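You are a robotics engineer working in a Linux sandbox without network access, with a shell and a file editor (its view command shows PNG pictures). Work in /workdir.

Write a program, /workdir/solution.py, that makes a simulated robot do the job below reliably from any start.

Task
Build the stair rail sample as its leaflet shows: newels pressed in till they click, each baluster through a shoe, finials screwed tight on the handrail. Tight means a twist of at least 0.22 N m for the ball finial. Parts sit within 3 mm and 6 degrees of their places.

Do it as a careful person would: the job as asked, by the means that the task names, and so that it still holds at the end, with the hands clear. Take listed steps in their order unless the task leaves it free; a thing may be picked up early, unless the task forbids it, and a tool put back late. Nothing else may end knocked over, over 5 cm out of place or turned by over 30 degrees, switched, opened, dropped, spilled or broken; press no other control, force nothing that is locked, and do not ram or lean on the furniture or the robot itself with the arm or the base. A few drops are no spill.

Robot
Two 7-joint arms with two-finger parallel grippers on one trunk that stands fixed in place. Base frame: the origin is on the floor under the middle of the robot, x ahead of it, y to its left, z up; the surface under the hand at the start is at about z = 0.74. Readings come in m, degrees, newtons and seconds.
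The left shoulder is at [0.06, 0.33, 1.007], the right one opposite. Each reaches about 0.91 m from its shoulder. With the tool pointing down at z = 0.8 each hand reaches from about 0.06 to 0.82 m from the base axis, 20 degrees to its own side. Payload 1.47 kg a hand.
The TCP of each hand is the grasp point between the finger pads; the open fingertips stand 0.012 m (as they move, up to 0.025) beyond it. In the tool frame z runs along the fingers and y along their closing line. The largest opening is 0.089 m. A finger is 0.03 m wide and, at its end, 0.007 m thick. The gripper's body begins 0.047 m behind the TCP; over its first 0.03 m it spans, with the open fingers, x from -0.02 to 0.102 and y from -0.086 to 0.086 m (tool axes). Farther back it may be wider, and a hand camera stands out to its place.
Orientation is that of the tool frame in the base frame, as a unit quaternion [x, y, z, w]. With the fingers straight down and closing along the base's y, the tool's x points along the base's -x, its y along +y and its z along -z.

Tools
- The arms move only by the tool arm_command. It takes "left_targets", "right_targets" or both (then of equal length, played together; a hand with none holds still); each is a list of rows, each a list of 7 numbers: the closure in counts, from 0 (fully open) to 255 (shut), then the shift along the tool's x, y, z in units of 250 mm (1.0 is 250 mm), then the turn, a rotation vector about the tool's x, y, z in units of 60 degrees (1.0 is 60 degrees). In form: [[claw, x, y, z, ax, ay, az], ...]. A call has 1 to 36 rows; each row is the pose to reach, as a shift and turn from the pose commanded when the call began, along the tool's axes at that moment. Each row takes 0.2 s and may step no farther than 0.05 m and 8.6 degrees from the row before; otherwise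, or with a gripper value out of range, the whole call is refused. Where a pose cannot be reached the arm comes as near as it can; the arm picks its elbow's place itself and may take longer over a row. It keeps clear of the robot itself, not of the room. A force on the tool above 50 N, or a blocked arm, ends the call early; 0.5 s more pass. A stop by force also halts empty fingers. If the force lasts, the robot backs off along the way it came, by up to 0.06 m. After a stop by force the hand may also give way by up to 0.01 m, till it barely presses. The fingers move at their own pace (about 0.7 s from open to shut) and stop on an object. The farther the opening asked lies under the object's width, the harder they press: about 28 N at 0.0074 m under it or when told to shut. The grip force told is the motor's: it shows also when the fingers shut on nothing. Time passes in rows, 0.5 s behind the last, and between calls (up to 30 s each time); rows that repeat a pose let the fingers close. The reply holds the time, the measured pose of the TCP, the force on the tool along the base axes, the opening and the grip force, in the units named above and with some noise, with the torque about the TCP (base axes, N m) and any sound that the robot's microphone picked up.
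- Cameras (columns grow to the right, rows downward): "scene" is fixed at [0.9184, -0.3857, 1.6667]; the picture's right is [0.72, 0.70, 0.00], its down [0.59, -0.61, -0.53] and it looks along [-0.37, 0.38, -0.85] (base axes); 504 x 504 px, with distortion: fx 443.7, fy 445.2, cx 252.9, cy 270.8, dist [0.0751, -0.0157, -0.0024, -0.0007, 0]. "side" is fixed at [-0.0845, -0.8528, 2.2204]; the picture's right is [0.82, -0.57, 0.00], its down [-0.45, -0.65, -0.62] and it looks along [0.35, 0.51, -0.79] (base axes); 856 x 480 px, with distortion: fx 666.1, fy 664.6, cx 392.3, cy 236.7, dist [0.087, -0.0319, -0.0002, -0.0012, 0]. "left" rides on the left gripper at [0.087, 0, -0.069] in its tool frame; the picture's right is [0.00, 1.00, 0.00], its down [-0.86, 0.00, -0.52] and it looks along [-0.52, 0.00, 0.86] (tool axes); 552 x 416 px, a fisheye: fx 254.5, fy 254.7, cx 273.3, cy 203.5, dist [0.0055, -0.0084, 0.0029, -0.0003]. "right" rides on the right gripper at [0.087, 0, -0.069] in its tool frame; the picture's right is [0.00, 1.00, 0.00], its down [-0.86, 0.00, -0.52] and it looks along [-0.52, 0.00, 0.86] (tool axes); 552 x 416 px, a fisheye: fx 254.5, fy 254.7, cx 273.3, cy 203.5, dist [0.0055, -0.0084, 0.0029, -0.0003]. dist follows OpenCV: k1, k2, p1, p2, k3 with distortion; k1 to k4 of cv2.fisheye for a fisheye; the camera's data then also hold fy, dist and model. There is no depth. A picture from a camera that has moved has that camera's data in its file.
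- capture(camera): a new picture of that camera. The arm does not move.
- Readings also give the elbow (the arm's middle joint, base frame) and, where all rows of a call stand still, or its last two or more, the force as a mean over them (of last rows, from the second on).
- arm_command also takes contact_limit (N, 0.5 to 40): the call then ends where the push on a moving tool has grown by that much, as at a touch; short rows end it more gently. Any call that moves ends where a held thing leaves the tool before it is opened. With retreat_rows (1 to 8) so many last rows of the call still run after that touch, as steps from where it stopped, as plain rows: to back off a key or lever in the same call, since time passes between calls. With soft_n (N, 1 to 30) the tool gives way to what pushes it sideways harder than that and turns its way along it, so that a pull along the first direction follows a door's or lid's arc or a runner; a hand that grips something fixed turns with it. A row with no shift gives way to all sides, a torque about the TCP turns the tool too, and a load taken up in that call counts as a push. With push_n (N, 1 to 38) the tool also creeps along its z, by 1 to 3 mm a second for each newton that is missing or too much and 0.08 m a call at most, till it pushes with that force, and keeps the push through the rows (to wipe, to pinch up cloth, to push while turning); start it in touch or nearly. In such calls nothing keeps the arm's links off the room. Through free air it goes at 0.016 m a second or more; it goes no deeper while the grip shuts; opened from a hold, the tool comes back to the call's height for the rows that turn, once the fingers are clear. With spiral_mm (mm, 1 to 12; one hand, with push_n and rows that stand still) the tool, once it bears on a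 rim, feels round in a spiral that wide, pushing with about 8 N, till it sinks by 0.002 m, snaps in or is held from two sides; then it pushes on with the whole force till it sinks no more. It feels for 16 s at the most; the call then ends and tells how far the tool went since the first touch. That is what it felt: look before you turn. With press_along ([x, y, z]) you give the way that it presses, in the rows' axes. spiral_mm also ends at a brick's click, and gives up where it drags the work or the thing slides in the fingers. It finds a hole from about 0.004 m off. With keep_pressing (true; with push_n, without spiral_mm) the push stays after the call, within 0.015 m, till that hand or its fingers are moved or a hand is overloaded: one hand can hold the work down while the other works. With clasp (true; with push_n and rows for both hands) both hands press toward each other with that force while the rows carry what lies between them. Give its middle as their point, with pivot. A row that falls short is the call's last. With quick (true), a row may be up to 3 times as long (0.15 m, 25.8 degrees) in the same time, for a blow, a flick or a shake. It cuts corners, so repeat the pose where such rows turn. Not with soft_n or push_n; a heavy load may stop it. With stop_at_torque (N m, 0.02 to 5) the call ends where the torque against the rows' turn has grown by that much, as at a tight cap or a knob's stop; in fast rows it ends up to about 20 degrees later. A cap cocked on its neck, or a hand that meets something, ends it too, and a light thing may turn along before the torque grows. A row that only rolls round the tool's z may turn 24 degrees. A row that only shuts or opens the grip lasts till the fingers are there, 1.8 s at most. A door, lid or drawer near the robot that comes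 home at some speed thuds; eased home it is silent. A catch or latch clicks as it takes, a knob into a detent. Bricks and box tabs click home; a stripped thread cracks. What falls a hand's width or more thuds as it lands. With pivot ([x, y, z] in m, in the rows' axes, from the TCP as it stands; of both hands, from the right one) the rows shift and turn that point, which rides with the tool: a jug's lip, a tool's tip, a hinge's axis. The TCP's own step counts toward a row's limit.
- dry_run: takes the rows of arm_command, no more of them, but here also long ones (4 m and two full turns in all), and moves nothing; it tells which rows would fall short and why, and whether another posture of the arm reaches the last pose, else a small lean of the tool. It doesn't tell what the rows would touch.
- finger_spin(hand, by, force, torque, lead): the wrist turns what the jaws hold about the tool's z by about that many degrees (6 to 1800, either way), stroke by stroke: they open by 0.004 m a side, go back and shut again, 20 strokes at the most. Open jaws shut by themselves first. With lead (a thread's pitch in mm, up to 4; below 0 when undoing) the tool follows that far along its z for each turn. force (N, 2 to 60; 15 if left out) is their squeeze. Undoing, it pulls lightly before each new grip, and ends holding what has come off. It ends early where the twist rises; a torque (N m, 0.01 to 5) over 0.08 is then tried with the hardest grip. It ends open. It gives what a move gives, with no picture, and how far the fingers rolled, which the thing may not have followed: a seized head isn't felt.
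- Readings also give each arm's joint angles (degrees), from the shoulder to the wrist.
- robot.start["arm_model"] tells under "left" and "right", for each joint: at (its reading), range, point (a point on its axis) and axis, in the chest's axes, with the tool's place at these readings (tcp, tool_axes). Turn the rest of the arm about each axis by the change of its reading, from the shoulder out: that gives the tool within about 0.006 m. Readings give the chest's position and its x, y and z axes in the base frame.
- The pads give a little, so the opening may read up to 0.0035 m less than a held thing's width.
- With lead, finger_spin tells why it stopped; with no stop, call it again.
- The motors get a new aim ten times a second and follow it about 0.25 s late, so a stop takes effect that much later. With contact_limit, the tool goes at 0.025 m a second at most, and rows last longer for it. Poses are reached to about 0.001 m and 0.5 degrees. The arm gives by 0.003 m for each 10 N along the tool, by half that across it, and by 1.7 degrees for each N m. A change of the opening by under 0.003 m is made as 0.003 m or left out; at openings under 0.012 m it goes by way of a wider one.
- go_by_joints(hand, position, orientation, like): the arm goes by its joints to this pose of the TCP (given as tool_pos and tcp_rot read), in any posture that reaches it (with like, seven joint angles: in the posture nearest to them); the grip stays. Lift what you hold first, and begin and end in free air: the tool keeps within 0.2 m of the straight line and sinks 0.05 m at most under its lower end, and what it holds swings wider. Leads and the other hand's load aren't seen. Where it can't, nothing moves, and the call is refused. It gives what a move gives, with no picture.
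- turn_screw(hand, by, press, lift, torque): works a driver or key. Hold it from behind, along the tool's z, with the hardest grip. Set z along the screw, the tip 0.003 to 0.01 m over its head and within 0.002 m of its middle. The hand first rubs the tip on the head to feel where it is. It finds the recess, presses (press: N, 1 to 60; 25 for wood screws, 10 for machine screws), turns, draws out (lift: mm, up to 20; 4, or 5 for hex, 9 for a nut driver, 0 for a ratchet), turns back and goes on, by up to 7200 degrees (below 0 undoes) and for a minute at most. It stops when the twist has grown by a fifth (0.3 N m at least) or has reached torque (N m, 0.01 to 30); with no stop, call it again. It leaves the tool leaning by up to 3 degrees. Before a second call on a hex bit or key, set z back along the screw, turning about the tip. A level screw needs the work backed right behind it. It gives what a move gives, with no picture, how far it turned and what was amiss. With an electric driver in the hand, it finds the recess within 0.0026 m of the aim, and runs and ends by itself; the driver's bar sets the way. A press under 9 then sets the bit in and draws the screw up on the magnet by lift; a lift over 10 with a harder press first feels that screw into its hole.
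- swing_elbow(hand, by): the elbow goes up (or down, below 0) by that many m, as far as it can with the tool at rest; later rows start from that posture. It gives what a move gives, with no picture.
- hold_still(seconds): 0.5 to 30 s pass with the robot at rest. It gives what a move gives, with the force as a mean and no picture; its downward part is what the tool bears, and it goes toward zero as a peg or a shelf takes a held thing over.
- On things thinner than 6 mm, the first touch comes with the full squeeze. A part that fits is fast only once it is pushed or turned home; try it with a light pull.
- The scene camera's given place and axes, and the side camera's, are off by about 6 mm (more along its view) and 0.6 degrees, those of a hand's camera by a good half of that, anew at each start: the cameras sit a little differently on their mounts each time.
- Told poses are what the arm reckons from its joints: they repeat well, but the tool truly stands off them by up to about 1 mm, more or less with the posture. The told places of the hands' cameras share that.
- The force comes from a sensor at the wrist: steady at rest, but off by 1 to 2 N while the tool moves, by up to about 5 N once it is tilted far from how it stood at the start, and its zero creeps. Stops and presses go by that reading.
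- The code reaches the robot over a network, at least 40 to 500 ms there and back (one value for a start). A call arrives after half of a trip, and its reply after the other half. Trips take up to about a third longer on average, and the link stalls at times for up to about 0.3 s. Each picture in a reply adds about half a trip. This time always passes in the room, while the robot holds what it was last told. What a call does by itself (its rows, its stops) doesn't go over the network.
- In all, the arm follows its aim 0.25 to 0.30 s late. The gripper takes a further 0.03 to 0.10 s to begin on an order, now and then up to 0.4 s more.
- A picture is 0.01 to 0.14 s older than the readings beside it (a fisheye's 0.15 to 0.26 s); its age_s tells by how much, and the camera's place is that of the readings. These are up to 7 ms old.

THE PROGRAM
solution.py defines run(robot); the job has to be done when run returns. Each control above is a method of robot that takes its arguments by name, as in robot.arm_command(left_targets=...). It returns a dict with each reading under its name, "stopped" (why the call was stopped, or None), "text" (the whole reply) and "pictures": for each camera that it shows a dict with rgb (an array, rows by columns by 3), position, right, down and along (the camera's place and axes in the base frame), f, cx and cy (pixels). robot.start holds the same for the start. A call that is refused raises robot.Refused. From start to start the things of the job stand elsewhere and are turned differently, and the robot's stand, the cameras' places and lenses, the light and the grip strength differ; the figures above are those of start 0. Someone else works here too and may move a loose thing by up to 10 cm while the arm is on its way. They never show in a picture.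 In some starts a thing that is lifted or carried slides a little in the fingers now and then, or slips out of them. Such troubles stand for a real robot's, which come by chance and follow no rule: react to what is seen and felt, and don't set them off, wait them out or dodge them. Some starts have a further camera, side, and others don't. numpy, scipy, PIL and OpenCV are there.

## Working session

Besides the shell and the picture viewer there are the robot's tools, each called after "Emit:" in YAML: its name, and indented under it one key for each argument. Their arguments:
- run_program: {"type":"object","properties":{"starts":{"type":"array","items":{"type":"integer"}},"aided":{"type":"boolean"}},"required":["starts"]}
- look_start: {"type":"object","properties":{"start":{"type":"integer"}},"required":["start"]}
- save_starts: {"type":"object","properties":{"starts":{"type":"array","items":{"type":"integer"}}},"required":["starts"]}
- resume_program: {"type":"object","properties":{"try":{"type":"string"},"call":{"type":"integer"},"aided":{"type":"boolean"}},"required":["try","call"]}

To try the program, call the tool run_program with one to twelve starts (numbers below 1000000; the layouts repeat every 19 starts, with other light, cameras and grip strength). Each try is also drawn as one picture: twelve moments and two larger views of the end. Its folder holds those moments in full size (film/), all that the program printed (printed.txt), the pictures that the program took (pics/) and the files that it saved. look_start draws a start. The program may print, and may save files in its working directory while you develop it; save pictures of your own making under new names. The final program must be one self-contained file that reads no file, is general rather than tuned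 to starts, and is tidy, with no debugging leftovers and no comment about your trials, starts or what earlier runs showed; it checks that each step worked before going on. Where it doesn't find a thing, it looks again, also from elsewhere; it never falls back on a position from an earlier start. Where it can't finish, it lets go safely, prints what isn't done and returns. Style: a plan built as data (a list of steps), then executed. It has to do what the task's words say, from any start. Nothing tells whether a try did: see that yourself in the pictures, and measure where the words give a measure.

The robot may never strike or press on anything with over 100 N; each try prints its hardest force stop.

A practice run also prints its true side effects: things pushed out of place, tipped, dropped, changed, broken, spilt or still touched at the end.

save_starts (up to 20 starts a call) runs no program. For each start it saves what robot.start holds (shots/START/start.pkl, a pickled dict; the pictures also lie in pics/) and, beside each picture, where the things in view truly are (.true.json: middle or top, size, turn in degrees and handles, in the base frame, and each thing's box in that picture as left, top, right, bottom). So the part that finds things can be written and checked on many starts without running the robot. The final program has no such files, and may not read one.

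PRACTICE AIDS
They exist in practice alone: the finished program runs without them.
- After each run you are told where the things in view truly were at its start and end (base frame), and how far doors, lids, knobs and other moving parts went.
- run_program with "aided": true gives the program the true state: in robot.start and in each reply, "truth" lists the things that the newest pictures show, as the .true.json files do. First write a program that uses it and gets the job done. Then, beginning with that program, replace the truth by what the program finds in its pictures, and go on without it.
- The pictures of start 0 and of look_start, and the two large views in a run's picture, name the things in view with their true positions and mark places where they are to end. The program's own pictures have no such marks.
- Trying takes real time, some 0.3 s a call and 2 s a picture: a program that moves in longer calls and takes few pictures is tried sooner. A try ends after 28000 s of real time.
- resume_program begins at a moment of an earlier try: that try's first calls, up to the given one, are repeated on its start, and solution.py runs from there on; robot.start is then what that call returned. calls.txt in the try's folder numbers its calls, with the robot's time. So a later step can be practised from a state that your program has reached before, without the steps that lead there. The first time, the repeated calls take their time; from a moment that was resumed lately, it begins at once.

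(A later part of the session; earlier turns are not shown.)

```bash
cd /workdir; cat dev/base0.py dev/kin0.py dev/b1.py dev/cam.py dev/calib_test.py dev/meas.py tr.py mont.py up.py
```

```text
import numpy as np, time, pickle
from scipy.spatial.transform import Rotation as Rot
import cv2
def Rz(d): return Rot.from_euler('z',d,degrees=True).as_matrix()
def Ry(d): return Rot.from_euler('y',d,degrees=True).as_matrix()
def Rx(d): return Rot.from_euler('x',d,degrees=True).as_matrix()
DOWN=np.diag([-1.,1,-1])
class B:
    def __init__(s,robot):
        s.r=robot; s.last=robot.start; s.claw={'left':0,'right':0}; s.n=0
    def pose(s,h):
        return np.array(s.last[h+'_tool_pos']),Rot.from_quat(s.last[h+'_tcp_rot']).as_matrix()
    def move(s,h,p,R=None,claw=None,step=0.04,astep=8,**kw):
        p0,R0=s.pose(h)
        if R is None: R=R0
        if claw is not None: s.claw[h]=claw
        d=R0.T@(np.array(p)-p0); rv=Rot.from_matrix(R0.T@R).as_rotvec(degrees=True)
        n=int(max(1,np.ceil(np.linalg.norm(d)/step),np.ceil(np.linalg.norm(rv)/astep)))
        rows=[[s.claw[h],*(d*k/n/0.25),*(rv*k/n/60)] for k in range(1,n+1)]
        rows=[[float(x) for x in r] for r in rows]
        t=time.time()
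        s.last=s.r.arm_command(**{h+'_targets':rows},**kw)
        p1,R1=s.pose(h)
        print('move',h,np.round(p,4),'err',np.round((p1-p)*1000,1),np.round(Rot.from_matrix(R1@R.T).as_rotvec(degrees=True),2),s.last['stopped'],list(s.last.get('pictures',{})),'J',s.last[h+'_joint angles'],'t',s.last['time_s'],round(time.time()-t,2))
        return s.last
    def snap(s,cam,name):
        t=time.time()
        r=s.r.capture(camera=cam)
        pic=r['pictures'][cam]
        cv2.imwrite(name+'.png',pic['rgb'][...,::-1])
        pickle.dump({k:(dict(v) if k=='pic' else v) for k,v in dict(pic=pic,truth=r.get('truth'),text=r['text']).items()},open(name+'.pkl','wb'))
        print('snap',name,round(time.time()-t,2))
        return pic
def skew_rot(axis,ang):
    K=np.array([[0,-axis[2],axis[1]],[axis[2],0,-axis[0]],[-axis[1],axis[0],0]])
    return np.eye(3)+np.sin(ang)[:,None,None]*K+(1-np.cos(ang))[:,None,None]*(K@K)
class Chain:
    def __init__(s,m,chest):
        s.at=np.radians(m['at']);s.lim=np.radians(m['range']);s.pt=np.array(m['point'])+chest
        s.ax=np.array(m['axis']);s.ax/=np.linalg.norm(s.ax,axis=1,keepdims=True)
        s.p0=np.array(m['tcp'])+chest;U,_,V=np.linalg.svd(np.array(m['tool_axes']).T);s.R0=U@V
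    def fk(s,q):
        q=np.atleast_2d(q);n=len(q);R=np.tile(np.eye(3),(n,1,1));t=np.zeros((n,3));P=[];A=[]
        for i in range(7):
            p=R@s.pt[i]+t;P.append(p);A.append(R@s.ax[i])
            R=R@skew_rot(s.ax[i],q[:,i]-s.at[i]);t=p-R@s.pt[i]
        return R@s.p0+t,R@s.R0,np.stack(P,1),np.stack(A,1)
    def ik(s,p,R,q0,it=60,pull=0.0):
        q=np.array(np.atleast_2d(q0),float)
        for k in range(it):
            pc,Rc,P,A=s.fk(q)
            e=np.c_[p-pc,0.25*Rot.from_matrix(R@Rc.transpose(0,2,1)).as_rotvec()]
            e*=np.minimum(1,0.1/(np.linalg.norm(e,axis=1,keepdims=True)+1e-9))
            J=np.concatenate([np.cross(A,pc[:,None]-P),0.25*A],2).transpose(0,2,1)
            Ji=J.transpose(0,2,1)@np.linalg.inv(J@J.transpose(0,2,1)+1e-4*np.eye(6))
            dq=(Ji@e[...,None])[...,0]
            if pull and k<it-8:
                g=-pull*q*np.array([0,0,1,0,.3,0,.1]);dq+=g-(Ji@(J@g[...,None]))[...,0]
            q=np.clip(q+dq,s.lim[:,0]+.05,s.lim[:,1]-.05)
        pc,Rc,_,_=s.fk(q)
        return q,np.linalg.norm(p-pc,axis=1)+0.25*Rot.from_matrix(R@Rc.transpose(0,2,1)).magnitude()
    def best(s,p,R):
        az=np.arctan2(p[1]-s.pt[0][1],p[0]-s.pt[0][0])*s.ax[0][2]
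        q0=np.array([[az,0.2,0,1.7,0,j6,j7] for j6 in (1.2,-0.5) for j7 in (-2,0,2)])
        q,e=s.ik(p,R,q0,pull=0.3)
        c=e*1000+np.abs(q[:,2])+np.abs(q[:,4])*.3+np.abs(q[:,6])*.1
        k=c.argmin();return q[k],e[k]
def ori(yaw,tilt=0): return Rz(yaw)@DOWN@Ry(tilt)
class B1:
    def __init__(s,robot):
        s.r=robot; s.last=robot.start; s.claw={'left':0,'right':0}
        s.C={h:Chain(robot.start['arm_model'][h],np.array(robot.start['chest position'])) for h in s.claw}
        s.cmd={h:s.pose(h) for h in s.claw}; s.f=open('log.txt','w')
    def log(s,*a): print(*a,file=s.f,flush=True)
    def pose(s,h):
        return np.array(s.last[h+'_tool_pos']),Rot.from_quat(s.last[h+'_tcp_rot']).as_matrix()
    def rep(s,tag,h,t):
        p,R=s.cmd[h];p1,R1=s.pose(h)
        s.log(tag,h,np.round(p,4),'err',np.round((p1-p)*1000,1),np.round(Rot.from_matrix(R1@R.T).as_rotvec(degrees=True),2),s.last['stopped'],'J',s.last[h+'_joint angles'],'F',s.last[h+'_force'],'w',s.last[h+'_grip_width'],'t',s.last['time_s'],round(time.time()-t,2))
    def move(s,h,p,R=None,claw=None,step=0.04,astep=8,hold=0,**kw):
        p0,R0=s.cmd[h]
        if R is None: R=R0
        if claw is not None: s.claw[h]=claw
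        d=R0.T@(np.array(p)-p0); rv=Rot.from_matrix(R0.T@R).as_rotvec(degrees=True)
        n=int(max(1,np.ceil(np.linalg.norm(d)/step),np.ceil(np.linalg.norm(rv)/astep)))
        rows=[[s.claw[h],*(d*k/n/0.25),*(rv*k/n/60)] for k in list(range(1,n+1))+[n]*hold]
        rows=[[float(x) for x in r] for r in rows]
        t=time.time()
        s.last=s.r.arm_command(**{h+'_targets':rows},**kw)
        s.cmd[h]=(np.array(p,float),R); s.rep('move',h,t)
        if s.last['stopped'] or kw: s.log(s.last['text'])
        if s.last['stopped']: s.cmd[h]=s.pose(h)
        return s.last
    def go(s,h,p,R):
        q,e=s.C[h].best(np.array(p),R); t=time.time()
        if e>0.001: s.log('unreach',p,e); return False
        try: s.last=s.r.go_by_joints(hand=h,position=[float(x) for x in p],orientation=[float(x) for x in Rot.from_matrix(R).as_quat()],like=[float(x) for x in np.degrees(q)])
        except s.r.Refused as e: s.log('refused',e); return False
        s.cmd[h]=(np.array(p,float),R); s.rep('go',h,t); s.log('   like',np.round(np.degrees(q),1),[k for k in s.last if k not in s.r.start]); return True
    def snap(s,cam,name):
        r=s.r.capture(camera=cam); pic=r['pictures'][cam]
        cv2.imwrite(name+'.png',pic['rgb'][...,::-1])
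        pickle.dump(dict(pic=dict(pic),truth=r.get('truth'),cmd=dict(s.cmd),last={k:v for k,v in s.last.items() if k!='pictures'}),open(name+'.pkl','wb'))
        if cam in s.cmd:
            p,R=s.cmd[cam]
            s.log('snap',name,np.round(R.T@(pic['position']-p)*1000,2),np.round(R.T@pic['along'],4),np.round(R.T@pic['right'],4),pic['age_s'])
        return pic
    def peek(s,h,target,yaw,tilt,dist,name,zmin=0.80,shifts=((0,0,0),)):
        R=ori(yaw,tilt);cam=np.array([0.087,0,-0.069]); ax=np.array([-0.44,0,0.898])
        p=np.array(target)-R@(cam+ax*dist); p[2]=max(p[2],zmin)
        hi=np.array([p[0],p[1],max(p[2],1.04)])
        if not s.go(h,hi,R): return
        for k,d in enumerate(shifts):
            s.move(h,p+d,hold=3); s.snap(h,f'{name}{k}')
        s.move(h,hi)
import numpy as np, cv2, pickle
class Cam:
    def __init__(s,p):
        s.rgb=p['rgb']; s.o=np.array(p['position'],float)
        M=np.array([p['right'],p['down'],p['along']],float)
        U,_,V=np.linalg.svd(M); s.M=U@V
        s.f=np.array([p['f'],p.get('fy',p['f'])]); s.c=np.array([p['cx'],p['cy']]); s.d=np.array(p.get('dist',[0]*5),float); s.fish=p.get('model')=='fisheye'
    def project(s,P):
        q=(np.asarray(P,float)-s.o)@s.M.T
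        if s.fish:
            r=np.hypot(q[...,0],q[...,1])+1e-12; t=np.arctan2(r,q[...,2]); t2=t*t; k=s.d
            td=t*(1+t2*(k[0]+t2*(k[1]+t2*(k[2]+t2*k[3]))))
            return q[...,:2]*(td/r)[...,None]*s.f+s.c
        x=q[...,0]/q[...,2];y=q[...,1]/q[...,2];r2=x*x+y*y;k1,k2,p1,p2,k3=s.d
        g=1+r2*(k1+r2*(k2+r2*k3))
        return np.stack([x*g+2*p1*x*y+p2*(r2+2*x*x),y*g+p1*(r2+2*y*y)+2*p2*x*y],-1)*s.f+s.c
    def ray(s,uv):
        m=(np.asarray(uv,float)-s.c)/s.f
        if s.fish:
            td=np.linalg.norm(m,axis=-1)+1e-12;t=td.copy();k=s.d
            for _ in range(8):
                t2=t*t;t=td/(1+t2*(k[0]+t2*(k[1]+t2*(k[2]+t2*k[3]))))
            q=np.concatenate([m*(np.sin(t)/td)[...,None],np.cos(t)[...,None]],-1)
        else:
            x,y=m[...,0].copy(),m[...,1].copy();k1,k2,p1,p2,k3=s.d
            for _ in range(10):
                r2=x*x+y*y;g=1+r2*(k1+r2*(k2+r2*k3))
                x,y=(m[...,0]-2*p1*x*y-p2*(r2+2*x*x))/g,(m[...,1]-p1*(r2+2*y*y)-2*p2*x*y)/g
            q=np.stack([x,y,np.ones_like(x)],-1);q/=np.linalg.norm(q,axis=-1,keepdims=True)
        return q@s.M
    def hit(s,uv,z):
        d=s.ray(uv);return s.o+d*((z-s.o[2])/d[...,2])[...,None]
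    def plane(s,o,a,b,w,h,res):
        u=(np.arange(int(w/res))+.5)*res-w/2;v=(np.arange(int(h/res))+.5)*res-h/2
        P=np.array(o)+u[None,:,None]*np.array(a)+v[:,None,None]*np.array(b)
        uv=s.project(P).astype(np.float32)
        return cv2.remap(s.rgb,uv[...,0],uv[...,1],cv2.INTER_CUBIC)
def load(f): return Cam(pickle.load(open(f,'rb'))['pic'])
def tri(cams,uvs):
    A=np.zeros((3,3));b=np.zeros(3)
    for c,uv in zip(cams,uvs):
        d=c.ray(uv);Q=np.eye(3)-np.outer(d,d);A+=Q;b+=Q@c.o
    return np.linalg.solve(A,b)
import sys;sys.path.insert(0,'dev')
from cam import *
import time,copy
from scipy.spatial.transform import Rotation as Rot
from scipy.optimize import least_squares
ZT=0.74
def corr(c,x):
    d=copy.copy(c); d.o=c.o+c.M.T@x[:3]; d.M=Rot.from_rotvec(x[3:6]).as_matrix().T@c.M
    return d
X0,X1,Y0,Y1=0.25,0.95,-0.7,0.7
def ortho(c,res,z=ZT):
    xs=np.arange(X0,X1,res);ys=np.arange(Y0,Y1,res)
    P=np.stack(np.broadcast_arrays(xs[:,None],ys[None,:],z),-1)
    uv=c.project(P).astype(np.float32)
    im=cv2.remap(c.rgb,uv[...,0],uv[...,1],cv2.INTER_CUBIC)
    d=P-c.o; d/=np.linalg.norm(d,axis=-1,keepdims=True)
    ok=(uv[...,0]>3)&(uv[...,0]<c.rgb.shape[1]-4)&(uv[...,1]>3)&(uv[...,1]<c.c[1]+35)&(d@c.M[2]>0.55)&(d[...,2]<-0.6)
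    return im,ok
def matches(cams,res=0.001,W=12,S=14):
    G=[];OK=[]
    for c in cams:
        im,ok=ortho(c,res)
        f=im.astype(np.float32)+1; g=f.sum(2)/3
        fb=cv2.GaussianBlur(f,(0,0),1.5)
        sat=(fb[...,0]-fb[...,2])/fb.sum(2)
        good=ok&(sat<np.percentile(sat[ok],30)+0.08)&(g>0.5*np.median(g[ok]))
        OK.append(cv2.erode(good.astype(np.uint8),np.ones((2*W+5,2*W+5),np.uint8)))
        l=np.log(g); G.append(cv2.GaussianBlur(l,(0,0),1.0)-cv2.GaussianBlur(l,(0,0),6))
    out=[]
    for i in range(len(cams)):
        for j in range(i+1,len(cams)):
            m=OK[i]&OK[j]; m[:W+S+1]=0;m[-W-S-1:]=0;m[:,:W+S+1]=0;m[:,-W-S-1:]=0
            pts=cv2.goodFeaturesToTrack(G[i],40,0.02,18,mask=m,blockSize=11)
            if pts is None: continue
            for x,y in pts.reshape(-1,2).astype(int):
                r=cv2.matchTemplate(G[j][y-W-S:y+W+S+1,x-W-S:x+W+S+1],G[i][y-W:y+W+1,x-W:x+W+1],cv2.TM_CCOEFF_NORMED)
                a,b=np.unravel_index(r.argmax(),r.shape)
                if r[a,b]<0.75 or min(a,b)<1 or max(a,b)>2*S-1: continue
                g=np.array([r[a+1,b]-r[a-1,b],r[a,b+1]-r[a,b-1]])/2
                hxy=(r[a+1,b+1]+r[a-1,b-1]-r[a+1,b-1]-r[a-1,b+1])/4
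                H=np.array([[r[a+1,b]+r[a-1,b]-2*r[a,b],hxy],[hxy,r[a,b+1]+r[a,b-1]-2*r[a,b]]])
                if np.linalg.eigvalsh(H).max()>-0.02: continue
                o=np.array([a-S,b-S])-np.linalg.solve(H,g)
                p=np.array([X0+y*res,Y0+x*res,ZT]);q=p+[o[0]*res,o[1]*res,0]
                out.append((i,j,cams[i].M@(p-cams[i].o),cams[j].M@(q-cams[j].o)))
    return out
def solve(cams,ms,x0,perview=False):
    I=np.array([m[0] for m in ms]);J=np.array([m[1] for m in ms]);A=np.array([m[2] for m in ms]);B=np.array([m[3] for m in ms])
    n=len(cams)
    def res(x):
        cs=[corr(c,x) for c in cams]
        if perview: cs=[corr(c,x[7+6*k:13+6*k]) for k,c in enumerate(cs)]
        O=np.array([c.o for c in cs]);M=np.array([c.M for c in cs])
        def h(I,A):
            d=np.einsum('nij,ni->nj',M[I],A);return (O[I]+d*((ZT+x[6]-O[I][:,2])/d[:,2])[:,None])[:,:2]
        r=(h(I,A)-h(J,B)).ravel()/0.0003
        pr=[x[6]/0.0002]
        if perview: pr=np.r_[pr,(x[7:].reshape(-1,6)/np.r_[[0.0005]*3,[0.001]*3]).ravel()]
        return np.r_[r,pr]
    if perview: x0=np.r_[x0[:7],np.zeros(6*n)]
    s=least_squares(res,x0,loss='soft_l1',x_scale=0.001); s=least_squares(res,s.x,loss='cauchy',x_scale=0.001)
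    r=s.fun[:2*len(ms)]*0.3
    return s.x,np.median(np.abs(r))*1.48
if __name__=='__main__':
  for d in sys.argv[1:]:
    for h in 'LR':
        cams=[load(f'{d}/{h}{k}.pkl') for k in range(8)]
        x=np.zeros(7)
        for it in range(2):
            t=time.time()
            ms=matches([corr(c,x) for c in cams],S=14 if it==0 else 5)
            x,e=solve(cams,ms,x)
            print(d,h,len(ms),np.round(x[:3]*1000,2),np.round(np.degrees(x[3:6]),3),round(x[6]*1000,2),'rms',round(e,3),round(time.time()-t,1))
        x2,e=solve(cams,ms,x,True);print('  pv',np.round(x2[:3]*1000,2),np.round(np.degrees(x2[3:6]),3),round(e,3));
        print(np.round(x2[7:].reshape(-1,6)*np.r_[[1000]*3,[57.3]*3],2).T)
        np.save(f'{d}/{h}cal.npy',x)
import sys;sys.path.insert(0,'dev')
from calib_test import *
def L(run,name):
    c=load(f'{run}/{name}.pkl')
    d=pickle.load(open(f'{run}/{name}.pkl','rb'))
    h='L' if np.linalg.norm(c.o-d['cmd']['left'][0])<np.linalg.norm(c.o-d['cmd']['right'][0]) else 'R'
    try: return corr(c,np.load(f'{run}/{h}cal.npy'))
    except: return c
def rect(c,o,a,b,w,h,res=0.0002,gam=1.0):
    im=c.plane(o,a,b,w,h,res)[...,::-1].copy()
    im=(255*(im/255.)**gam).astype(np.uint8)
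    H,W=im.shape[:2]
    for k in range(-300,301,5):
        x=int(W/2+k/1000/res);y=int(H/2+k/1000/res);l=12 if k%10==0 else 6
        if 0<=x<W:
            for yy in (0,H-l): cv2.line(im,(x,yy),(x,yy+l),(255,0,0),1)
            if k%20==0: cv2.putText(im,str(k),(x-8,24),0,0.4,(255,0,0),1)
        if 0<=y<H:
            cv2.line(im,(0,y),(l,y),(255,0,0),1)
            if k%10==0: cv2.putText(im,str(k),(14,y+4),0,0.4,(255,0,0),1)
    for i in range(-300,301,10):
        for j in range(-300,301,10):
            x=int(W/2+i/1000/res);y=int(H/2+j/1000/res)
            if 0<=x<W and 0<=y<H: im[y:y+2,x:x+2]=(255,255,0)
    return im
def ax(yaw): 
    t=np.radians(yaw);return np.array([np.cos(t),np.sin(t),0]),np.array([np.sin(t),-np.cos(t),0])
def stack(ims,out,horiz=False):
    if horiz: ims=[i.transpose(1,0,2) for i in ims]
    W=max(i.shape[1] for i in ims)
    M=np.vstack([np.pad(i,((0,4),(0,W-i.shape[1]),(0,0))) for i in ims])
    cv2.imwrite(out,M.transpose(1,0,2) if horiz else M)
import json,glob,pickle,numpy as np
def truth(s):
    T=[]
    for f in sorted(glob.glob(f'shots/{s}/pics/*.true.json')):
        for t in json.load(open(f))['things']:
            if not any(u['name']==t['name'] and u['centre']==t['centre'] for u in T): T.append(t)
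    return T
if __name__=='__main__':
  for s in range(19):
    d=pickle.load(open(f'shots/{s}/start.pkl','rb'))
    print('==',s,list(d['pictures']),d['left_tool_pos'],d['right_tool_pos'],d['left_tcp_rot'],d['right_tcp_rot'],d['chest position'])
    T=sorted(truth(s),key=lambda t:t['name'])
    print('; '.join(f"{t['name'].replace('oak ','o').replace('white ','w').replace(' baluster','').replace('iron ','').replace('ball ','')} {t['centre'][0]:.3f},{t['centre'][1]:.3f},{t['centre'][2]:.3f} {t['yaw']:.0f}/{t['tilt']}" for t in T))
import cv2,numpy as np,sys
def mont(files,out,cols,s=1.0):
    ims=[]
    for f in files:
        im=cv2.imread(f)
        if im is None: continue
        im=cv2.resize(im,None,fx=s,fy=s,interpolation=cv2.INTER_CUBIC if s>1 else cv2.INTER_AREA)
        cv2.putText(im,f[-28:],(4,14),0,0.5,(0,0,255),1)
        ims.append(im)
    H=max(i.shape[0] for i in ims);W=max(i.shape[1] for i in ims)
    rows=(len(ims)+cols-1)//cols
    M=np.zeros((rows*H,cols*W,3),np.uint8)
    for k,i in enumerate(ims):
        r,c=divmod(k,cols);M[r*H:r*H+i.shape[0],c*W:c*W+i.shape[1]]=i
    cv2.imwrite(out,M)
if __name__=='__main__':
    mont(sys.argv[4:],sys.argv[1],int(sys.argv[2]),float(sys.argv[3]))
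import sys,cv2
# up.py in out scale [x0 y0 x1 y1]
im=cv2.imread(sys.argv[1]); s=float(sys.argv[3])
if len(sys.argv)>4:
    x0,y0,x1,y1=map(int,sys.argv[4:8]); im=im[y0:y1,x0:x1]
cv2.imwrite(sys.argv[2],cv2.resize(im,None,fx=s,fy=s,interpolation=cv2.INTER_CUBIC))
```

Emit:
run_program:
  starts: [10,11,12,13,14,15,16,17,18]
  aided: true

```text
start 10: the program ran to its end; ended at 79 s after 52 calls; force stops 0; side effects: none; picture: runs/007_start10/film.png
truly, at the start (base frame, m): oak sample base middle [0.51, 0.005, 0.763], turned -94.0 degrees; oak shoe rail middle [0.628, 0.003, 0.748], turned -88.0 degrees; iron shoe middle [0.513, -0.34, 0.751], turned 122.0 degrees; twisted baluster middle [0.471, -0.266, 0.843], turned -90.0 degrees; iron shoe middle [0.704, -0.266, 0.751], turned 20.0 degrees; knuckle baluster middle [0.411, -0.266, 0.843], turned -90.0 degrees; iron shoe middle [0.525, -0.42, 0.751], turned -60.0 degrees; knuckle baluster middle [0.531, -0.266, 0.843], turned -90.0 degrees; iron shoe middle [0.462, -0.457, 0.751], turned -33.0 degrees; twisted baluster middle [0.591, -0.266, 0.843], turned -90.0 degrees; white newel skirt middle [0.396, 0.449, 0.753], turned 37.0 degrees; oak newel skirt middle [0.503, 0.413, 0.753], turned -80.0 degrees; oak handrail middle [0.391, 0.006, 0.76], turned -91.0 degrees; white newel middle [0.651, 0.229, 0.856], turned -176.0 degrees; oak newel middle [0.629, 0.434, 0.765], turned -2.0 degrees; ball finial middle [0.436, 0.329, 0.757], turned -146.0 degrees
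truly, at the end (base frame, m): oak sample base middle [0.51, 0.005, 0.763], turned -94.0 degrees; oak shoe rail middle [0.628, 0.003, 0.748], turned -88.0 degrees; iron shoe middle [0.513, -0.34, 0.751], turned 122.0 degrees; twisted baluster middle [0.471, -0.266, 0.843], turned -90.0 degrees; iron shoe middle [0.704, -0.266, 0.751], turned 20.0 degrees; knuckle baluster middle [0.411, -0.266, 0.843], turned -90.0 degrees; iron shoe middle [0.525, -0.42, 0.751], turned -60.0 degrees; knuckle baluster middle [0.531, -0.266, 0.843], turned -90.0 degrees; iron shoe middle [0.462, -0.457, 0.751], turned -33.0 degrees; twisted baluster middle [0.591, -0.266, 0.843], turned -90.0 degrees; white newel skirt middle [0.396, 0.449, 0.753], turned 37.0 degrees; oak newel skirt middle [0.503, 0.413, 0.753], turned -80.0 degrees; oak handrail middle [0.391, 0.006, 0.76], turned -91.0 degrees; white newel middle [0.651, 0.229, 0.856], turned -176.0 degrees; oak newel middle [0.629, 0.434, 0.765], turned -2.0 degrees; ball finial middle [0.436, 0.329, 0.757], turned -146.0 degrees

start 11: the program ran to its end; ended at 78 s after 52 calls; force stops 0; side effects: none; picture: runs/007_start11/film.png
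truly, at the start (base frame, m): oak sample base middle [0.436, 0.091, 0.763], turned -89.0 degrees; oak shoe rail middle [0.6, 0.065, 0.748], turned -92.0 degrees; iron shoe middle [0.319, -0.227, 0.751], turned 128.0 degrees; twisted baluster middle [0.471, -0.228, 0.843], turned -71.0 degrees; iron shoe middle [0.602, -0.362, 0.751], turned -70.0 degrees; knuckle baluster middle [0.415, -0.248, 0.843], turned -71.0 degrees; iron shoe middle [0.376, -0.387, 0.751], turned 156.0 degrees; knuckle baluster middle [0.528, -0.209, 0.843], turned -71.0 degrees; iron shoe middle [0.604, -0.11, 0.751], turned 118.0 degrees; twisted baluster middle [0.585, -0.19, 0.843], turned -71.0 degrees; white newel skirt middle [0.702, 0.501, 0.753], turned 143.0 degrees; oak newel skirt middle [0.54, 0.54, 0.753], turned 16.0 degrees; oak handrail middle [0.327, 0.055, 0.76], turned 89.0 degrees; white newel middle [0.497, 0.443, 0.761], turned -11.0 degrees; oak newel middle [0.574, 0.287, 0.856], turned -20.0 degrees; ball finial middle [0.674, 0.369, 0.757], turned -91.0 degrees
truly, at the end (base frame, m): oak sample base middle [0.436, 0.091, 0.763], turned -89.0 degrees; oak shoe rail middle [0.6, 0.065, 0.748], turned -92.0 degrees; iron shoe middle [0.319, -0.227, 0.751], turned 128.0 degrees; twisted baluster middle [0.471, -0.228, 0.843], turned -71.0 degrees; iron shoe middle [0.602, -0.362, 0.751], turned -70.0 degrees; knuckle baluster middle [0.415, -0.248, 0.843], turned -71.0 degrees; iron shoe middle [0.376, -0.387, 0.751], turned 156.0 degrees; knuckle baluster middle [0.528, -0.209, 0.843], turned -71.0 degrees; iron shoe middle [0.604, -0.11, 0.751], turned 118.0 degrees; twisted baluster middle [0.585, -0.19, 0.843], turned -71.0 degrees; white newel skirt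 middle [0.702, 0.501, 0.753], turned 143.0 degrees; oak newel skirt middle [0.54, 0.54, 0.753], turned 16.0 degrees; oak handrail middle [0.327, 0.055, 0.76], turned 89.0 degrees; white newel middle [0.497, 0.443, 0.761], turned -11.0 degrees; oak newel middle [0.574, 0.287, 0.856], turned -20.0 degrees; ball finial middle [0.674, 0.369, 0.757], turned -91.0 degrees

start 12: the program ran to its end; ended at 85 s after 52 calls; force stops 0; side effects: none; picture: runs/007_start12/film.png
truly, at the start (base frame, m): oak sample base middle [0.58, 0.142, 0.763], turned -88.0 degrees; oak shoe rail middle [0.696, 0.143, 0.748], turned -90.0 degrees; iron shoe middle [0.488, -0.359, 0.751], turned 174.0 degrees; twisted baluster middle [0.553, -0.174, 0.843], turned -89.0 degrees; iron shoe middle [0.427, -0.166, 0.751], turned -163.0 degrees; knuckle baluster middle [0.493, -0.175, 0.843], turned -89.0 degrees; iron shoe middle [0.688, -0.281, 0.751], turned -147.0 degrees; knuckle baluster middle [0.613, -0.172, 0.843], turned -89.0 degrees; iron shoe middle [0.427, -0.286, 0.751], turned -166.0 degrees; twisted baluster middle [0.673, -0.171, 0.843], turned -89.0 degrees; white newel skirt middle [0.412, 0.381, 0.753], turned -4.0 degrees; oak newel skirt middle [0.564, 0.589, 0.753], turned -122.0 degrees; oak handrail middle [0.461, 0.115, 0.76], turned -90.0 degrees; white newel middle [0.867, 0.363, 0.761], turned 87.0 degrees; oak newel middle [0.811, 0.506, 0.761], turned 151.0 degrees; ball finial middle [0.386, 0.112, 0.757], turned 159.0 degrees
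truly, at the end (base frame, m): oak sample base middle [0.58, 0.142, 0.763], turned -88.0 degrees; oak shoe rail middle [0.696, 0.143, 0.748], turned -90.0 degrees; iron shoe middle [0.488, -0.359, 0.751], turned 174.0 degrees; twisted baluster middle [0.553, -0.174, 0.843], turned -89.0 degrees; iron shoe middle [0.427, -0.166, 0.751], turned -163.0 degrees; knuckle baluster middle [0.493, -0.175, 0.843], turned -89.0 degrees; iron shoe middle [0.688, -0.281, 0.751], turned -147.0 degrees; knuckle baluster middle [0.613, -0.172, 0.843], turned -89.0 degrees; iron shoe middle [0.427, -0.286, 0.751], turned -166.0 degrees; twisted baluster middle [0.673, -0.171, 0.843], turned -89.0 degrees; white newel skirt middle [0.412, 0.381, 0.753], turned -4.0 degrees; oak newel skirt middle [0.564, 0.589, 0.753], turned -122.0 degrees; oak handrail middle [0.461, 0.115, 0.76], turned -90.0 degrees; white newel middle [0.867, 0.363, 0.761], turned 87.0 degrees; oak newel middle [0.811, 0.506, 0.761], turned 151.0 degrees; ball finial middle [0.386, 0.112, 0.757], turned 159.0 degrees

start 13: the program ran to its end; ended at 82 s after 52 calls; force stops 0; side effects: none; picture: runs/007_start13/film.png
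truly, at the start (base frame, m): oak sample base middle [0.577, 0.083, 0.763], turned -88.0 degrees; oak shoe rail middle [0.718, 0.076, 0.748], turned -75.0 degrees; iron shoe middle [0.738, -0.199, 0.751], turned 39.0 degrees; twisted baluster middle [0.541, -0.205, 0.843], turned -101.0 degrees; iron shoe middle [0.704, -0.314, 0.751], turned -130.0 degrees; knuckle baluster middle [0.482, -0.193, 0.843], turned -101.0 degrees; iron shoe middle [0.577, -0.441, 0.751], turned 70.0 degrees; knuckle baluster middle [0.6, -0.217, 0.843], turned -101.0 degrees; iron shoe middle [0.481, -0.308, 0.751], turned 162.0 degrees; twisted baluster middle [0.659, -0.229, 0.843], turned -101.0 degrees; white newel skirt middle [0.405, 0.322, 0.753], turned 172.0 degrees; oak newel skirt middle [0.659, 0.512, 0.753], turned -144.0 degrees; oak handrail middle [0.452, 0.071, 0.76], turned -91.0 degrees; white newel middle [0.8, 0.383, 0.761], turned -111.0 degrees; oak newel middle [0.456, 0.514, 0.761], turned 118.0 degrees; ball finial middle [0.563, 0.48, 0.757], turned -88.0 degrees
truly, at the end (base frame, m): oak sample base middle [0.577, 0.083, 0.763], turned -88.0 degrees; oak shoe rail middle [0.718, 0.076, 0.748], turned -75.0 degrees; iron shoe middle [0.738, -0.199, 0.751], turned 39.0 degrees; twisted baluster middle [0.541, -0.205, 0.843], turned -101.0 degrees; iron shoe middle [0.704, -0.314, 0.751], turned -130.0 degrees; knuckle baluster middle [0.482, -0.193, 0.843], turned -101.0 degrees; iron shoe middle [0.577, -0.441, 0.751], turned 70.0 degrees; knuckle baluster middle [0.6, -0.217, 0.843], turned -101.0 degrees; iron shoe middle [0.481, -0.308, 0.751], turned 162.0 degrees; twisted baluster middle [0.659, -0.229, 0.843], turned -101.0 degrees; white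 newel skirt middle [0.405, 0.322, 0.753], turned 172.0 degrees; oak newel skirt middle [0.659, 0.512, 0.753], turned -144.0 degrees; oak handrail middle [0.452, 0.071, 0.76], turned -91.0 degrees; white newel middle [0.8, 0.383, 0.761], turned -111.0 degrees; oak newel middle [0.456, 0.514, 0.761], turned 118.0 degrees; ball finial middle [0.563, 0.48, 0.757], turned -88.0 degrees

start 14: the program ran to its end; ended at 74 s after 52 calls; force stops 0; side effects: none; picture: runs/007_start14/film.png
truly, at the start (base frame, m): oak sample base middle [0.471, -0.027, 0.763], turned 88.0 degrees; oak shoe rail middle [0.596, -0.033, 0.748], turned 89.0 degrees; iron shoe middle [0.768, -0.429, 0.751], turned 27.0 degrees; twisted baluster middle [0.454, -0.348, 0.843], turned -76.0 degrees; iron shoe middle [0.302, -0.369, 0.751], turned 16.0 degrees; knuckle baluster middle [0.396, -0.362, 0.843], turned -76.0 degrees; iron shoe middle [0.69, -0.327, 0.751], turned -172.0 degrees; knuckle baluster middle [0.512, -0.334, 0.843], turned -76.0 degrees; iron shoe middle [0.573, -0.512, 0.751], turned -6.0 degrees; twisted baluster middle [0.571, -0.32, 0.843], turned -76.0 degrees; white newel skirt middle [0.292, 0.343, 0.753], turned -98.0 degrees; oak newel skirt middle [0.572, 0.401, 0.753], turned -72.0 degrees; oak handrail middle [0.307, 0.035, 0.76], turned -93.0 degrees; white newel middle [0.678, 0.338, 0.761], turned 78.0 degrees; oak newel middle [0.375, 0.28, 0.761], turned 93.0 degrees; ball finial middle [0.47, 0.409, 0.757], turned -24.0 degrees
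truly, at the end (base frame, m): oak sample base middle [0.471, -0.027, 0.763], turned 88.0 degrees; oak shoe rail middle [0.596, -0.033, 0.748], turned 89.0 degrees; iron shoe middle [0.768, -0.429, 0.751], turned 27.0 degrees; twisted baluster middle [0.454, -0.348, 0.843], turned -76.0 degrees; iron shoe middle [0.302, -0.369, 0.751], turned 16.0 degrees; knuckle baluster middle [0.396, -0.362, 0.843], turned -76.0 degrees; iron shoe middle [0.69, -0.327, 0.751], turned -172.0 degrees; knuckle baluster middle [0.512, -0.334, 0.843], turned -76.0 degrees; iron shoe middle [0.573, -0.512, 0.751], turned -6.0 degrees; twisted baluster middle [0.571, -0.32, 0.843], turned -76.0 degrees; white newel skirt middle [0.292, 0.343, 0.753], turned -98.0 degrees; oak newel skirt middle [0.572, 0.401, 0.753], turned -72.0 degrees; oak handrail middle [0.307, 0.035, 0.76], turned -93.0 degrees; white newel middle [0.678, 0.338, 0.761], turned 78.0 degrees; oak newel middle [0.375, 0.28, 0.761], turned 93.0 degrees; ball finial middle [0.47, 0.409, 0.757], turned -24.0 degrees

start 15: the program ran to its end; ended at 79 s after 52 calls; force stops 0; side effects: none; picture: runs/007_start15/film.png
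truly, at the start (base frame, m): oak sample base middle [0.465, -0.003, 0.763], turned -93.0 degrees; oak shoe rail middle [0.605, -0.052, 0.748], turned -89.0 degrees; iron shoe middle [0.295, -0.396, 0.751], turned -7.0 degrees; twisted baluster middle [0.425, -0.294, 0.843], turned -94.0 degrees; iron shoe middle [0.397, -0.406, 0.751], turned -74.0 degrees; knuckle baluster middle [0.365, -0.29, 0.843], turned -94.0 degrees; iron shoe middle [0.52, -0.387, 0.751], turned -171.0 degrees; knuckle baluster middle [0.485, -0.298, 0.843], turned -94.0 degrees; iron shoe middle [0.731, -0.349, 0.751], turned 86.0 degrees; twisted baluster middle [0.545, -0.302, 0.843], turned -94.0 degrees; white newel skirt middle [0.736, 0.296, 0.753], turned -126.0 degrees; oak newel skirt middle [0.727, 0.412, 0.753], turned 145.0 degrees; oak handrail middle [0.321, -0.023, 0.76], turned -93.0 degrees; white newel middle [0.343, 0.45, 0.761], turned -174.0 degrees; oak newel middle [0.527, 0.339, 0.856], turned -110.0 degrees; ball finial middle [0.369, 0.34, 0.757], turned 87.0 degrees
truly, at the end (base frame, m): oak sample base middle [0.465, -0.003, 0.763], turned -93.0 degrees; oak shoe rail middle [0.605, -0.052, 0.748], turned -89.0 degrees; iron shoe middle [0.295, -0.396, 0.751], turned -7.0 degrees; twisted baluster middle [0.425, -0.294, 0.843], turned -94.0 degrees; iron shoe middle [0.397, -0.406, 0.751], turned -74.0 degrees; knuckle baluster middle [0.365, -0.29, 0.843], turned -94.0 degrees; iron shoe middle [0.52, -0.387, 0.751], turned -171.0 degrees; knuckle baluster middle [0.485, -0.298, 0.843], turned -94.0 degrees; iron shoe middle [0.731, -0.349, 0.751], turned 86.0 degrees; twisted baluster middle [0.545, -0.302, 0.843], turned -94.0 degrees; white newel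 skirt middle [0.736, 0.296, 0.753], turned -126.0 degrees; oak newel skirt middle [0.727, 0.412, 0.753], turned 145.0 degrees; oak handrail middle [0.321, -0.023, 0.76], turned -93.0 degrees; white newel middle [0.343, 0.45, 0.761], turned -174.0 degrees; oak newel middle [0.527, 0.339, 0.856], turned -110.0 degrees; ball finial middle [0.369, 0.34, 0.757], turned 87.0 degrees

start 16: the program ran to its end; ended at 74 s after 52 calls; force stops 0; side effects: none; picture: runs/007_start16/film.png
truly, at the start (base frame, m): oak sample base middle [0.528, -0.033, 0.763], turned -88.0 degrees; oak shoe rail middle [0.662, -0.03, 0.748], turned -86.0 degrees; iron shoe middle [0.772, -0.427, 0.751], turned 162.0 degrees; twisted baluster middle [0.542, -0.323, 0.843], turned -96.0 degrees; iron shoe middle [0.696, -0.478, 0.751], turned -96.0 degrees; knuckle baluster middle [0.482, -0.318, 0.843], turned -96.0 degrees; iron shoe middle [0.389, -0.282, 0.751], turned 12.0 degrees; knuckle baluster middle [0.601, -0.329, 0.843], turned -96.0 degrees; iron shoe middle [0.623, -0.412, 0.751], turned -29.0 degrees; twisted baluster middle [0.661, -0.335, 0.843], turned -96.0 degrees; white newel skirt middle [0.794, 0.233, 0.753], turned -70.0 degrees; oak newel skirt middle [0.435, 0.406, 0.753], turned 164.0 degrees; oak handrail middle [0.399, -0.036, 0.76], turned 91.0 degrees; white newel middle [0.449, 0.321, 0.761], turned -125.0 degrees; oak newel middle [0.643, 0.486, 0.761], turned 154.0 degrees; ball finial middle [0.325, 0.095, 0.757], turned -15.0 degrees
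truly, at the end (base frame, m): oak sample base middle [0.528, -0.033, 0.763], turned -88.0 degrees; oak shoe rail middle [0.662, -0.03, 0.748], turned -86.0 degrees; iron shoe middle [0.772, -0.427, 0.751], turned 162.0 degrees; twisted baluster middle [0.542, -0.323, 0.843], turned -96.0 degrees; iron shoe middle [0.696, -0.478, 0.751], turned -96.0 degrees; knuckle baluster middle [0.482, -0.318, 0.843], turned -96.0 degrees; iron shoe middle [0.389, -0.282, 0.751], turned 12.0 degrees; knuckle baluster middle [0.601, -0.329, 0.843], turned -96.0 degrees; iron shoe middle [0.623, -0.412, 0.751], turned -29.0 degrees; twisted baluster middle [0.661, -0.335, 0.843], turned -96.0 degrees; white newel skirt middle [0.794, 0.233, 0.753], turned -70.0 degrees; oak newel skirt middle [0.435, 0.406, 0.753], turned 164.0 degrees; oak handrail middle [0.399, -0.036, 0.76], turned 91.0 degrees; white newel middle [0.449, 0.321, 0.761], turned -125.0 degrees; oak newel middle [0.643, 0.486, 0.761], turned 154.0 degrees; ball finial middle [0.325, 0.095, 0.757], turned -15.0 degrees

start 17: the program ran to its end; ended at 83 s after 52 calls; force stops 0; side effects: none; picture: runs/007_start17/film.png
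truly, at the start (base frame, m): oak sample base middle [0.476, 0.039, 0.763], turned -93.0 degrees; oak shoe rail middle [0.608, 0.045, 0.748], turned -93.0 degrees; iron shoe middle [0.577, -0.407, 0.751], turned -51.0 degrees; twisted baluster middle [0.549, -0.291, 0.843], turned -87.0 degrees; iron shoe middle [0.429, -0.457, 0.751], turned 43.0 degrees; knuckle baluster middle [0.489, -0.295, 0.843], turned -87.0 degrees; iron shoe middle [0.298, -0.303, 0.751], turned 138.0 degrees; knuckle baluster middle [0.609, -0.288, 0.843], turned -87.0 degrees; iron shoe middle [0.633, -0.172, 0.751], turned -135.0 degrees; twisted baluster middle [0.669, -0.284, 0.843], turned -87.0 degrees; white newel skirt middle [0.426, 0.473, 0.753], turned 12.0 degrees; oak newel skirt middle [0.527, 0.512, 0.753], turned -18.0 degrees; oak handrail middle [0.348, -0.05, 0.76], turned 90.0 degrees; white newel middle [0.631, 0.504, 0.761], turned -92.0 degrees; oak newel middle [0.718, 0.401, 0.761], turned 82.0 degrees; ball finial middle [0.351, 0.267, 0.757], turned 9.0 degrees
truly, at the end (base frame, m): oak sample base middle [0.476, 0.039, 0.763], turned -93.0 degrees; oak shoe rail middle [0.608, 0.045, 0.748], turned -93.0 degrees; iron shoe middle [0.577, -0.407, 0.751], turned -51.0 degrees; twisted baluster middle [0.549, -0.291, 0.843], turned -87.0 degrees; iron shoe middle [0.429, -0.457, 0.751], turned 43.0 degrees; knuckle baluster middle [0.489, -0.295, 0.843], turned -87.0 degrees; iron shoe middle [0.298, -0.303, 0.751], turned 138.0 degrees; knuckle baluster middle [0.609, -0.288, 0.843], turned -87.0 degrees; iron shoe middle [0.633, -0.172, 0.751], turned -135.0 degrees; twisted baluster middle [0.669, -0.284, 0.843], turned -87.0 degrees; white newel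 skirt middle [0.426, 0.473, 0.753], turned 12.0 degrees; oak newel skirt middle [0.527, 0.512, 0.753], turned -18.0 degrees; oak handrail middle [0.348, -0.05, 0.76], turned 90.0 degrees; white newel middle [0.631, 0.504, 0.761], turned -92.0 degrees; oak newel middle [0.718, 0.401, 0.761], turned 82.0 degrees; ball finial middle [0.351, 0.267, 0.757], turned 9.0 degrees

start 18: the program ran to its end; ended at 73 s after 52 calls; force stops 0; side effects: none; picture: runs/007_start18/film.png
truly, at the start (base frame, m): oak sample base middle [0.473, 0.07, 0.763], turned -90.0 degrees; oak shoe rail middle [0.613, 0.039, 0.748], turned -101.0 degrees; iron shoe middle [0.631, -0.375, 0.751], turned 178.0 degrees; twisted baluster middle [0.478, -0.219, 0.843], turned -102.0 degrees; iron shoe middle [0.42, -0.367, 0.751], turned 57.0 degrees; knuckle baluster middle [0.419, -0.207, 0.843], turned -102.0 degrees; iron shoe middle [0.33, -0.282, 0.751], turned -150.0 degrees; knuckle baluster middle [0.536, -0.232, 0.843], turned -102.0 degrees; iron shoe middle [0.51, -0.356, 0.751], turned -19.0 degrees; twisted baluster middle [0.595, -0.244, 0.843], turned -102.0 degrees; white newel skirt middle [0.671, 0.39, 0.753], turned 75.0 degrees; oak newel skirt middle [0.527, 0.54, 0.753], turned 178.0 degrees; oak handrail middle [0.324, 0.056, 0.76], turned 96.0 degrees; white newel middle [0.424, 0.447, 0.856], turned 65.0 degrees; oak newel middle [0.322, 0.447, 0.761], turned -73.0 degrees; ball finial middle [0.507, 0.449, 0.757], turned -125.0 degrees
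truly, at the end (base frame, m): oak sample base middle [0.473, 0.07, 0.763], turned -90.0 degrees; oak shoe rail middle [0.613, 0.039, 0.748], turned -101.0 degrees; iron shoe middle [0.631, -0.375, 0.751], turned 178.0 degrees; twisted baluster middle [0.478, -0.219, 0.843], turned -102.0 degrees; iron shoe middle [0.42, -0.367, 0.751], turned 57.0 degrees; knuckle baluster middle [0.419, -0.207, 0.843], turned -102.0 degrees; iron shoe middle [0.33, -0.282, 0.751], turned -150.0 degrees; knuckle baluster middle [0.536, -0.232, 0.843], turned -102.0 degrees; iron shoe middle [0.51, -0.356, 0.751], turned -19.0 degrees; twisted baluster middle [0.595, -0.244, 0.843], turned -102.0 degrees; white newel skirt middle [0.671, 0.39, 0.753], turned 75.0 degrees; oak newel skirt middle [0.527, 0.54, 0.753], turned 178.0 degrees; oak handrail middle [0.324, 0.056, 0.76], turned 96.0 degrees; white newel middle [0.424, 0.447, 0.856], turned 65.0 degrees; oak newel middle [0.322, 0.447, 0.761], turned -73.0 degrees; ball finial middle [0.507, 0.449, 0.757], turned -125.0 degrees
```

```bash
cd /workdir; python3 mont.py v/a.png 3 1.0 runs/006_start3/L{0,1,2,3,4,5,6,7}.png runs/006_start3/scene.png; python3 mont.py v/b.png 3 1.0 runs/006_start3/R{0,1,2,3,4,5,6,7}.png; python3 tr.py | head -12
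```

```text
== 0 ['scene', 'right', 'left', 'side'] [0.423, 0.1867, 1.0313] [0.4253, -0.181, 1.0406] [0.0, 1.0, -0.001, -0.001] [0.0, 1.0, 0.0, 0.0] [-0.0001, 0.0, 1.0069]
finial 0.574,0.568,0.757 -167/88; shoe 0.711,-0.080,0.751 158/0; shoe 0.584,-0.334,0.751 -137/0; shoe 0.826,-0.145,0.751 -75/0; shoe 0.398,-0.288,0.751 -18/0; knuckle 0.486,-0.224,0.843 -97/0; knuckle 0.605,-0.239,0.843 -97/0; ohandrail 0.448,0.053,0.760 -90/0; onewel 0.680,0.578,0.761 -35/90; onewel skirt 0.689,0.452,0.753 173/0; osample base 0.557,0.087,0.763 -88/0; oshoe rail 0.709,0.122,0.748 73/0; twisted 0.546,-0.231,0.843 -97/0; twisted 0.665,-0.246,0.843 -97/0; wnewel 0.392,0.376,0.761 -85/90; wnewel skirt 0.439,0.546,0.753 99/0
== 1 ['scene', 'right', 'left', 'side'] [0.4196, 0.1948, 1.0762] [0.4827, -0.2779, 1.0175] [0.001, 1.0, 0.0, 0.001] [0.0, 1.0, -0.001, -0.001] [-0.0001, -0.0, 1.0072]
finial 0.619,0.464,0.757 -61/88; shoe 0.579,-0.354,0.751 69/0; shoe 0.758,-0.123,0.751 114/0; shoe 0.407,-0.260,0.751 -151/0; shoe 0.764,-0.354,0.751 42/0; knuckle 0.500,-0.238,0.843 -98/0; knuckle 0.619,-0.254,0.843 -98/0; ohandrail 0.445,0.080,0.760 -90/0; onewel 0.669,0.270,0.856 134/0; onewel skirt 0.738,0.505,0.753 -15/0; osample base 0.551,0.058,0.763 -91/0; oshoe rail 0.676,0.086,0.748 -93/0; twisted 0.559,-0.246,0.843 -98/0; twisted 0.678,-0.263,0.843 -98/0; wnewel 0.386,0.328,0.761 83/90; wnewel skirt 0.594,0.587,0.753 -115/0
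== 2 ['scene', 'right', 'left', 'side'] [0.3837, 0.0758, 1.086] [0.3733, -0.2733, 1.0841] [0.0, 1.0, -0.002, 0.0] [0.0, 1.0, 0.0, 0.0] [-0.0, 0.0, 1.007]
finial 0.440,0.298,0.757 26/88; shoe 0.570,-0.488,0.751 150/0; shoe 0.683,-0.484,0.751 176/0; shoe 0.868,-0.358,0.751 -161/0; shoe 0.475,-0.458,0.751 -141/0; knuckle 0.444,-0.367,0.843 -73/0; knuckle 0.559,-0.332,0.843 -73/0; ohandrail 0.442,-0.014,0.760 -88/0; onewel 0.607,0.340,0.856 -111/0; onewel skirt 0.631,0.457,0.753 -161/0; osample base 0.564,-0.032,0.763 -87/0; oshoe rail 0.704,-0.126,0.748 94/0; twisted 0.501,-0.349,0.843 -73/0; twisted 0.616,-0.315,0.843 -73/0; wnewel 0.709,0.164,0.856 -93/0; wnewel skirt 0.788,0.393,0.753 -44/0
== 3 ['scene', 'right', 'left', 'side'] [0.4391, 0.1459, 1.0562] [0.4058, -0.222, 1.0753] [0.0, 1.0, 0.0, 0.0] [0.001, 1.0, 0.0, 0.001] [-0.0001, -0.0001, 1.0072]
finial 0.411,0.453,0.757 63/88; shoe 0.649,-0.107,0.751 -137/0; shoe 0.806,-0.262,0.751 2/0; shoe 0.475,-0.305,0.751 -123/0; shoe 0.716,-0.266,0.751 -25/0; knuckle 0.442,-0.212,0.843 -87/0; knuckle 0.562,-0.206,0.843 -87/0; ohandrail 0.392,0.070,0.760 -92/0; onewel 0.706,0.352,0.761 57/90; onewel skirt 0.704,0.544,0.753 46/0; osample base 0.503,0.081,0.763 -91/0; oshoe rail 0.625,0.079,0.748 -91/0; twisted 0.502,-0.209,0.843 -87/0; twisted 0.621,-0.203,0.843 -87/0; wnewel 0.419,0.345,0.856 -119/0; wnewel skirt 0.500,0.490,0.753 -61/0
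== 4 ['scene', 'right', 'left', 'side'] [0.3856, 0.0697, 1.0769] [0.4223, -0.3333, 1.0304] [0.0, 1.0, 0.0, 0.0] [0.001, 1.0, -0.003, -0.002] [-0.0001, -0.0002, 1.0069]
finial 0.640,0.349,0.757 -147/88; shoe 0.681,-0.179,0.751 -23/0; shoe 0.377,-0.260,0.751 -39/0; shoe 0.458,-0.397,0.751 159/0; shoe 0.736,-0.319,0.751 -98/0; knuckle 0.461,-0.305,0.843 -95/0; knuckle 0.581,-0.315,0.843 -95/0; ohandrail 0.405,-0.021,0.760 -88/0; onewel 0.705,0.291,0.761 -97/90; onewel skirt 0.477,0.438,0.753 100/0; osample base 0.518,-0.021,0.763 -91/0; oshoe rail 0.660,0.000,0.748 -100/0; twisted 0.521,-0.310,0.843 -95/0; twisted 0.641,-0.319,0.843 -95/0; wnewel 0.563,0.372,0.856 174/0; wnewel skirt 0.388,0.268,0.753 56/0
== 5 ['scene', 'right', 'left', 'side'] [0.4627, 0.0133, 1.053] [0.4329, -0.4723, 1.0677] [0.0, 1.0, 0.0, 0.0] [0.001, 1.0, 0.0, 0.0] [0.0001, 0.0002, 1.0071]
finial 0.386,0.345,0.757 100/88; shoe 0.374,-0.475,0.751 91/0; shoe 0.516,-0.454,0.751 146/0; shoe 0.470,-0.525,0.751 6/0; shoe 0.594,-0.456,0.751 175/0; knuckle 0.385,-0.378,0.843 -85/0; knuckle 0.504,-0.367,0.843 -85/0; ohandrail 0.334,-0.090,0.760 93/0; onewel 0.513,0.334,0.761 142/90; onewel skirt 0.658,0.385,0.753 -53/0; osample base 0.464,-0.095,0.763 -87/0; oshoe rail 0.578,-0.168,0.748 -93/0; twisted 0.445,-0.372,0.843 -85/0; twisted 0.564,-0.361,0.843 -85/0; wnewel 0.603,0.113,0.761 -105/90; wnewel skirt 0.700,0.210,0.753 -18/0
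```

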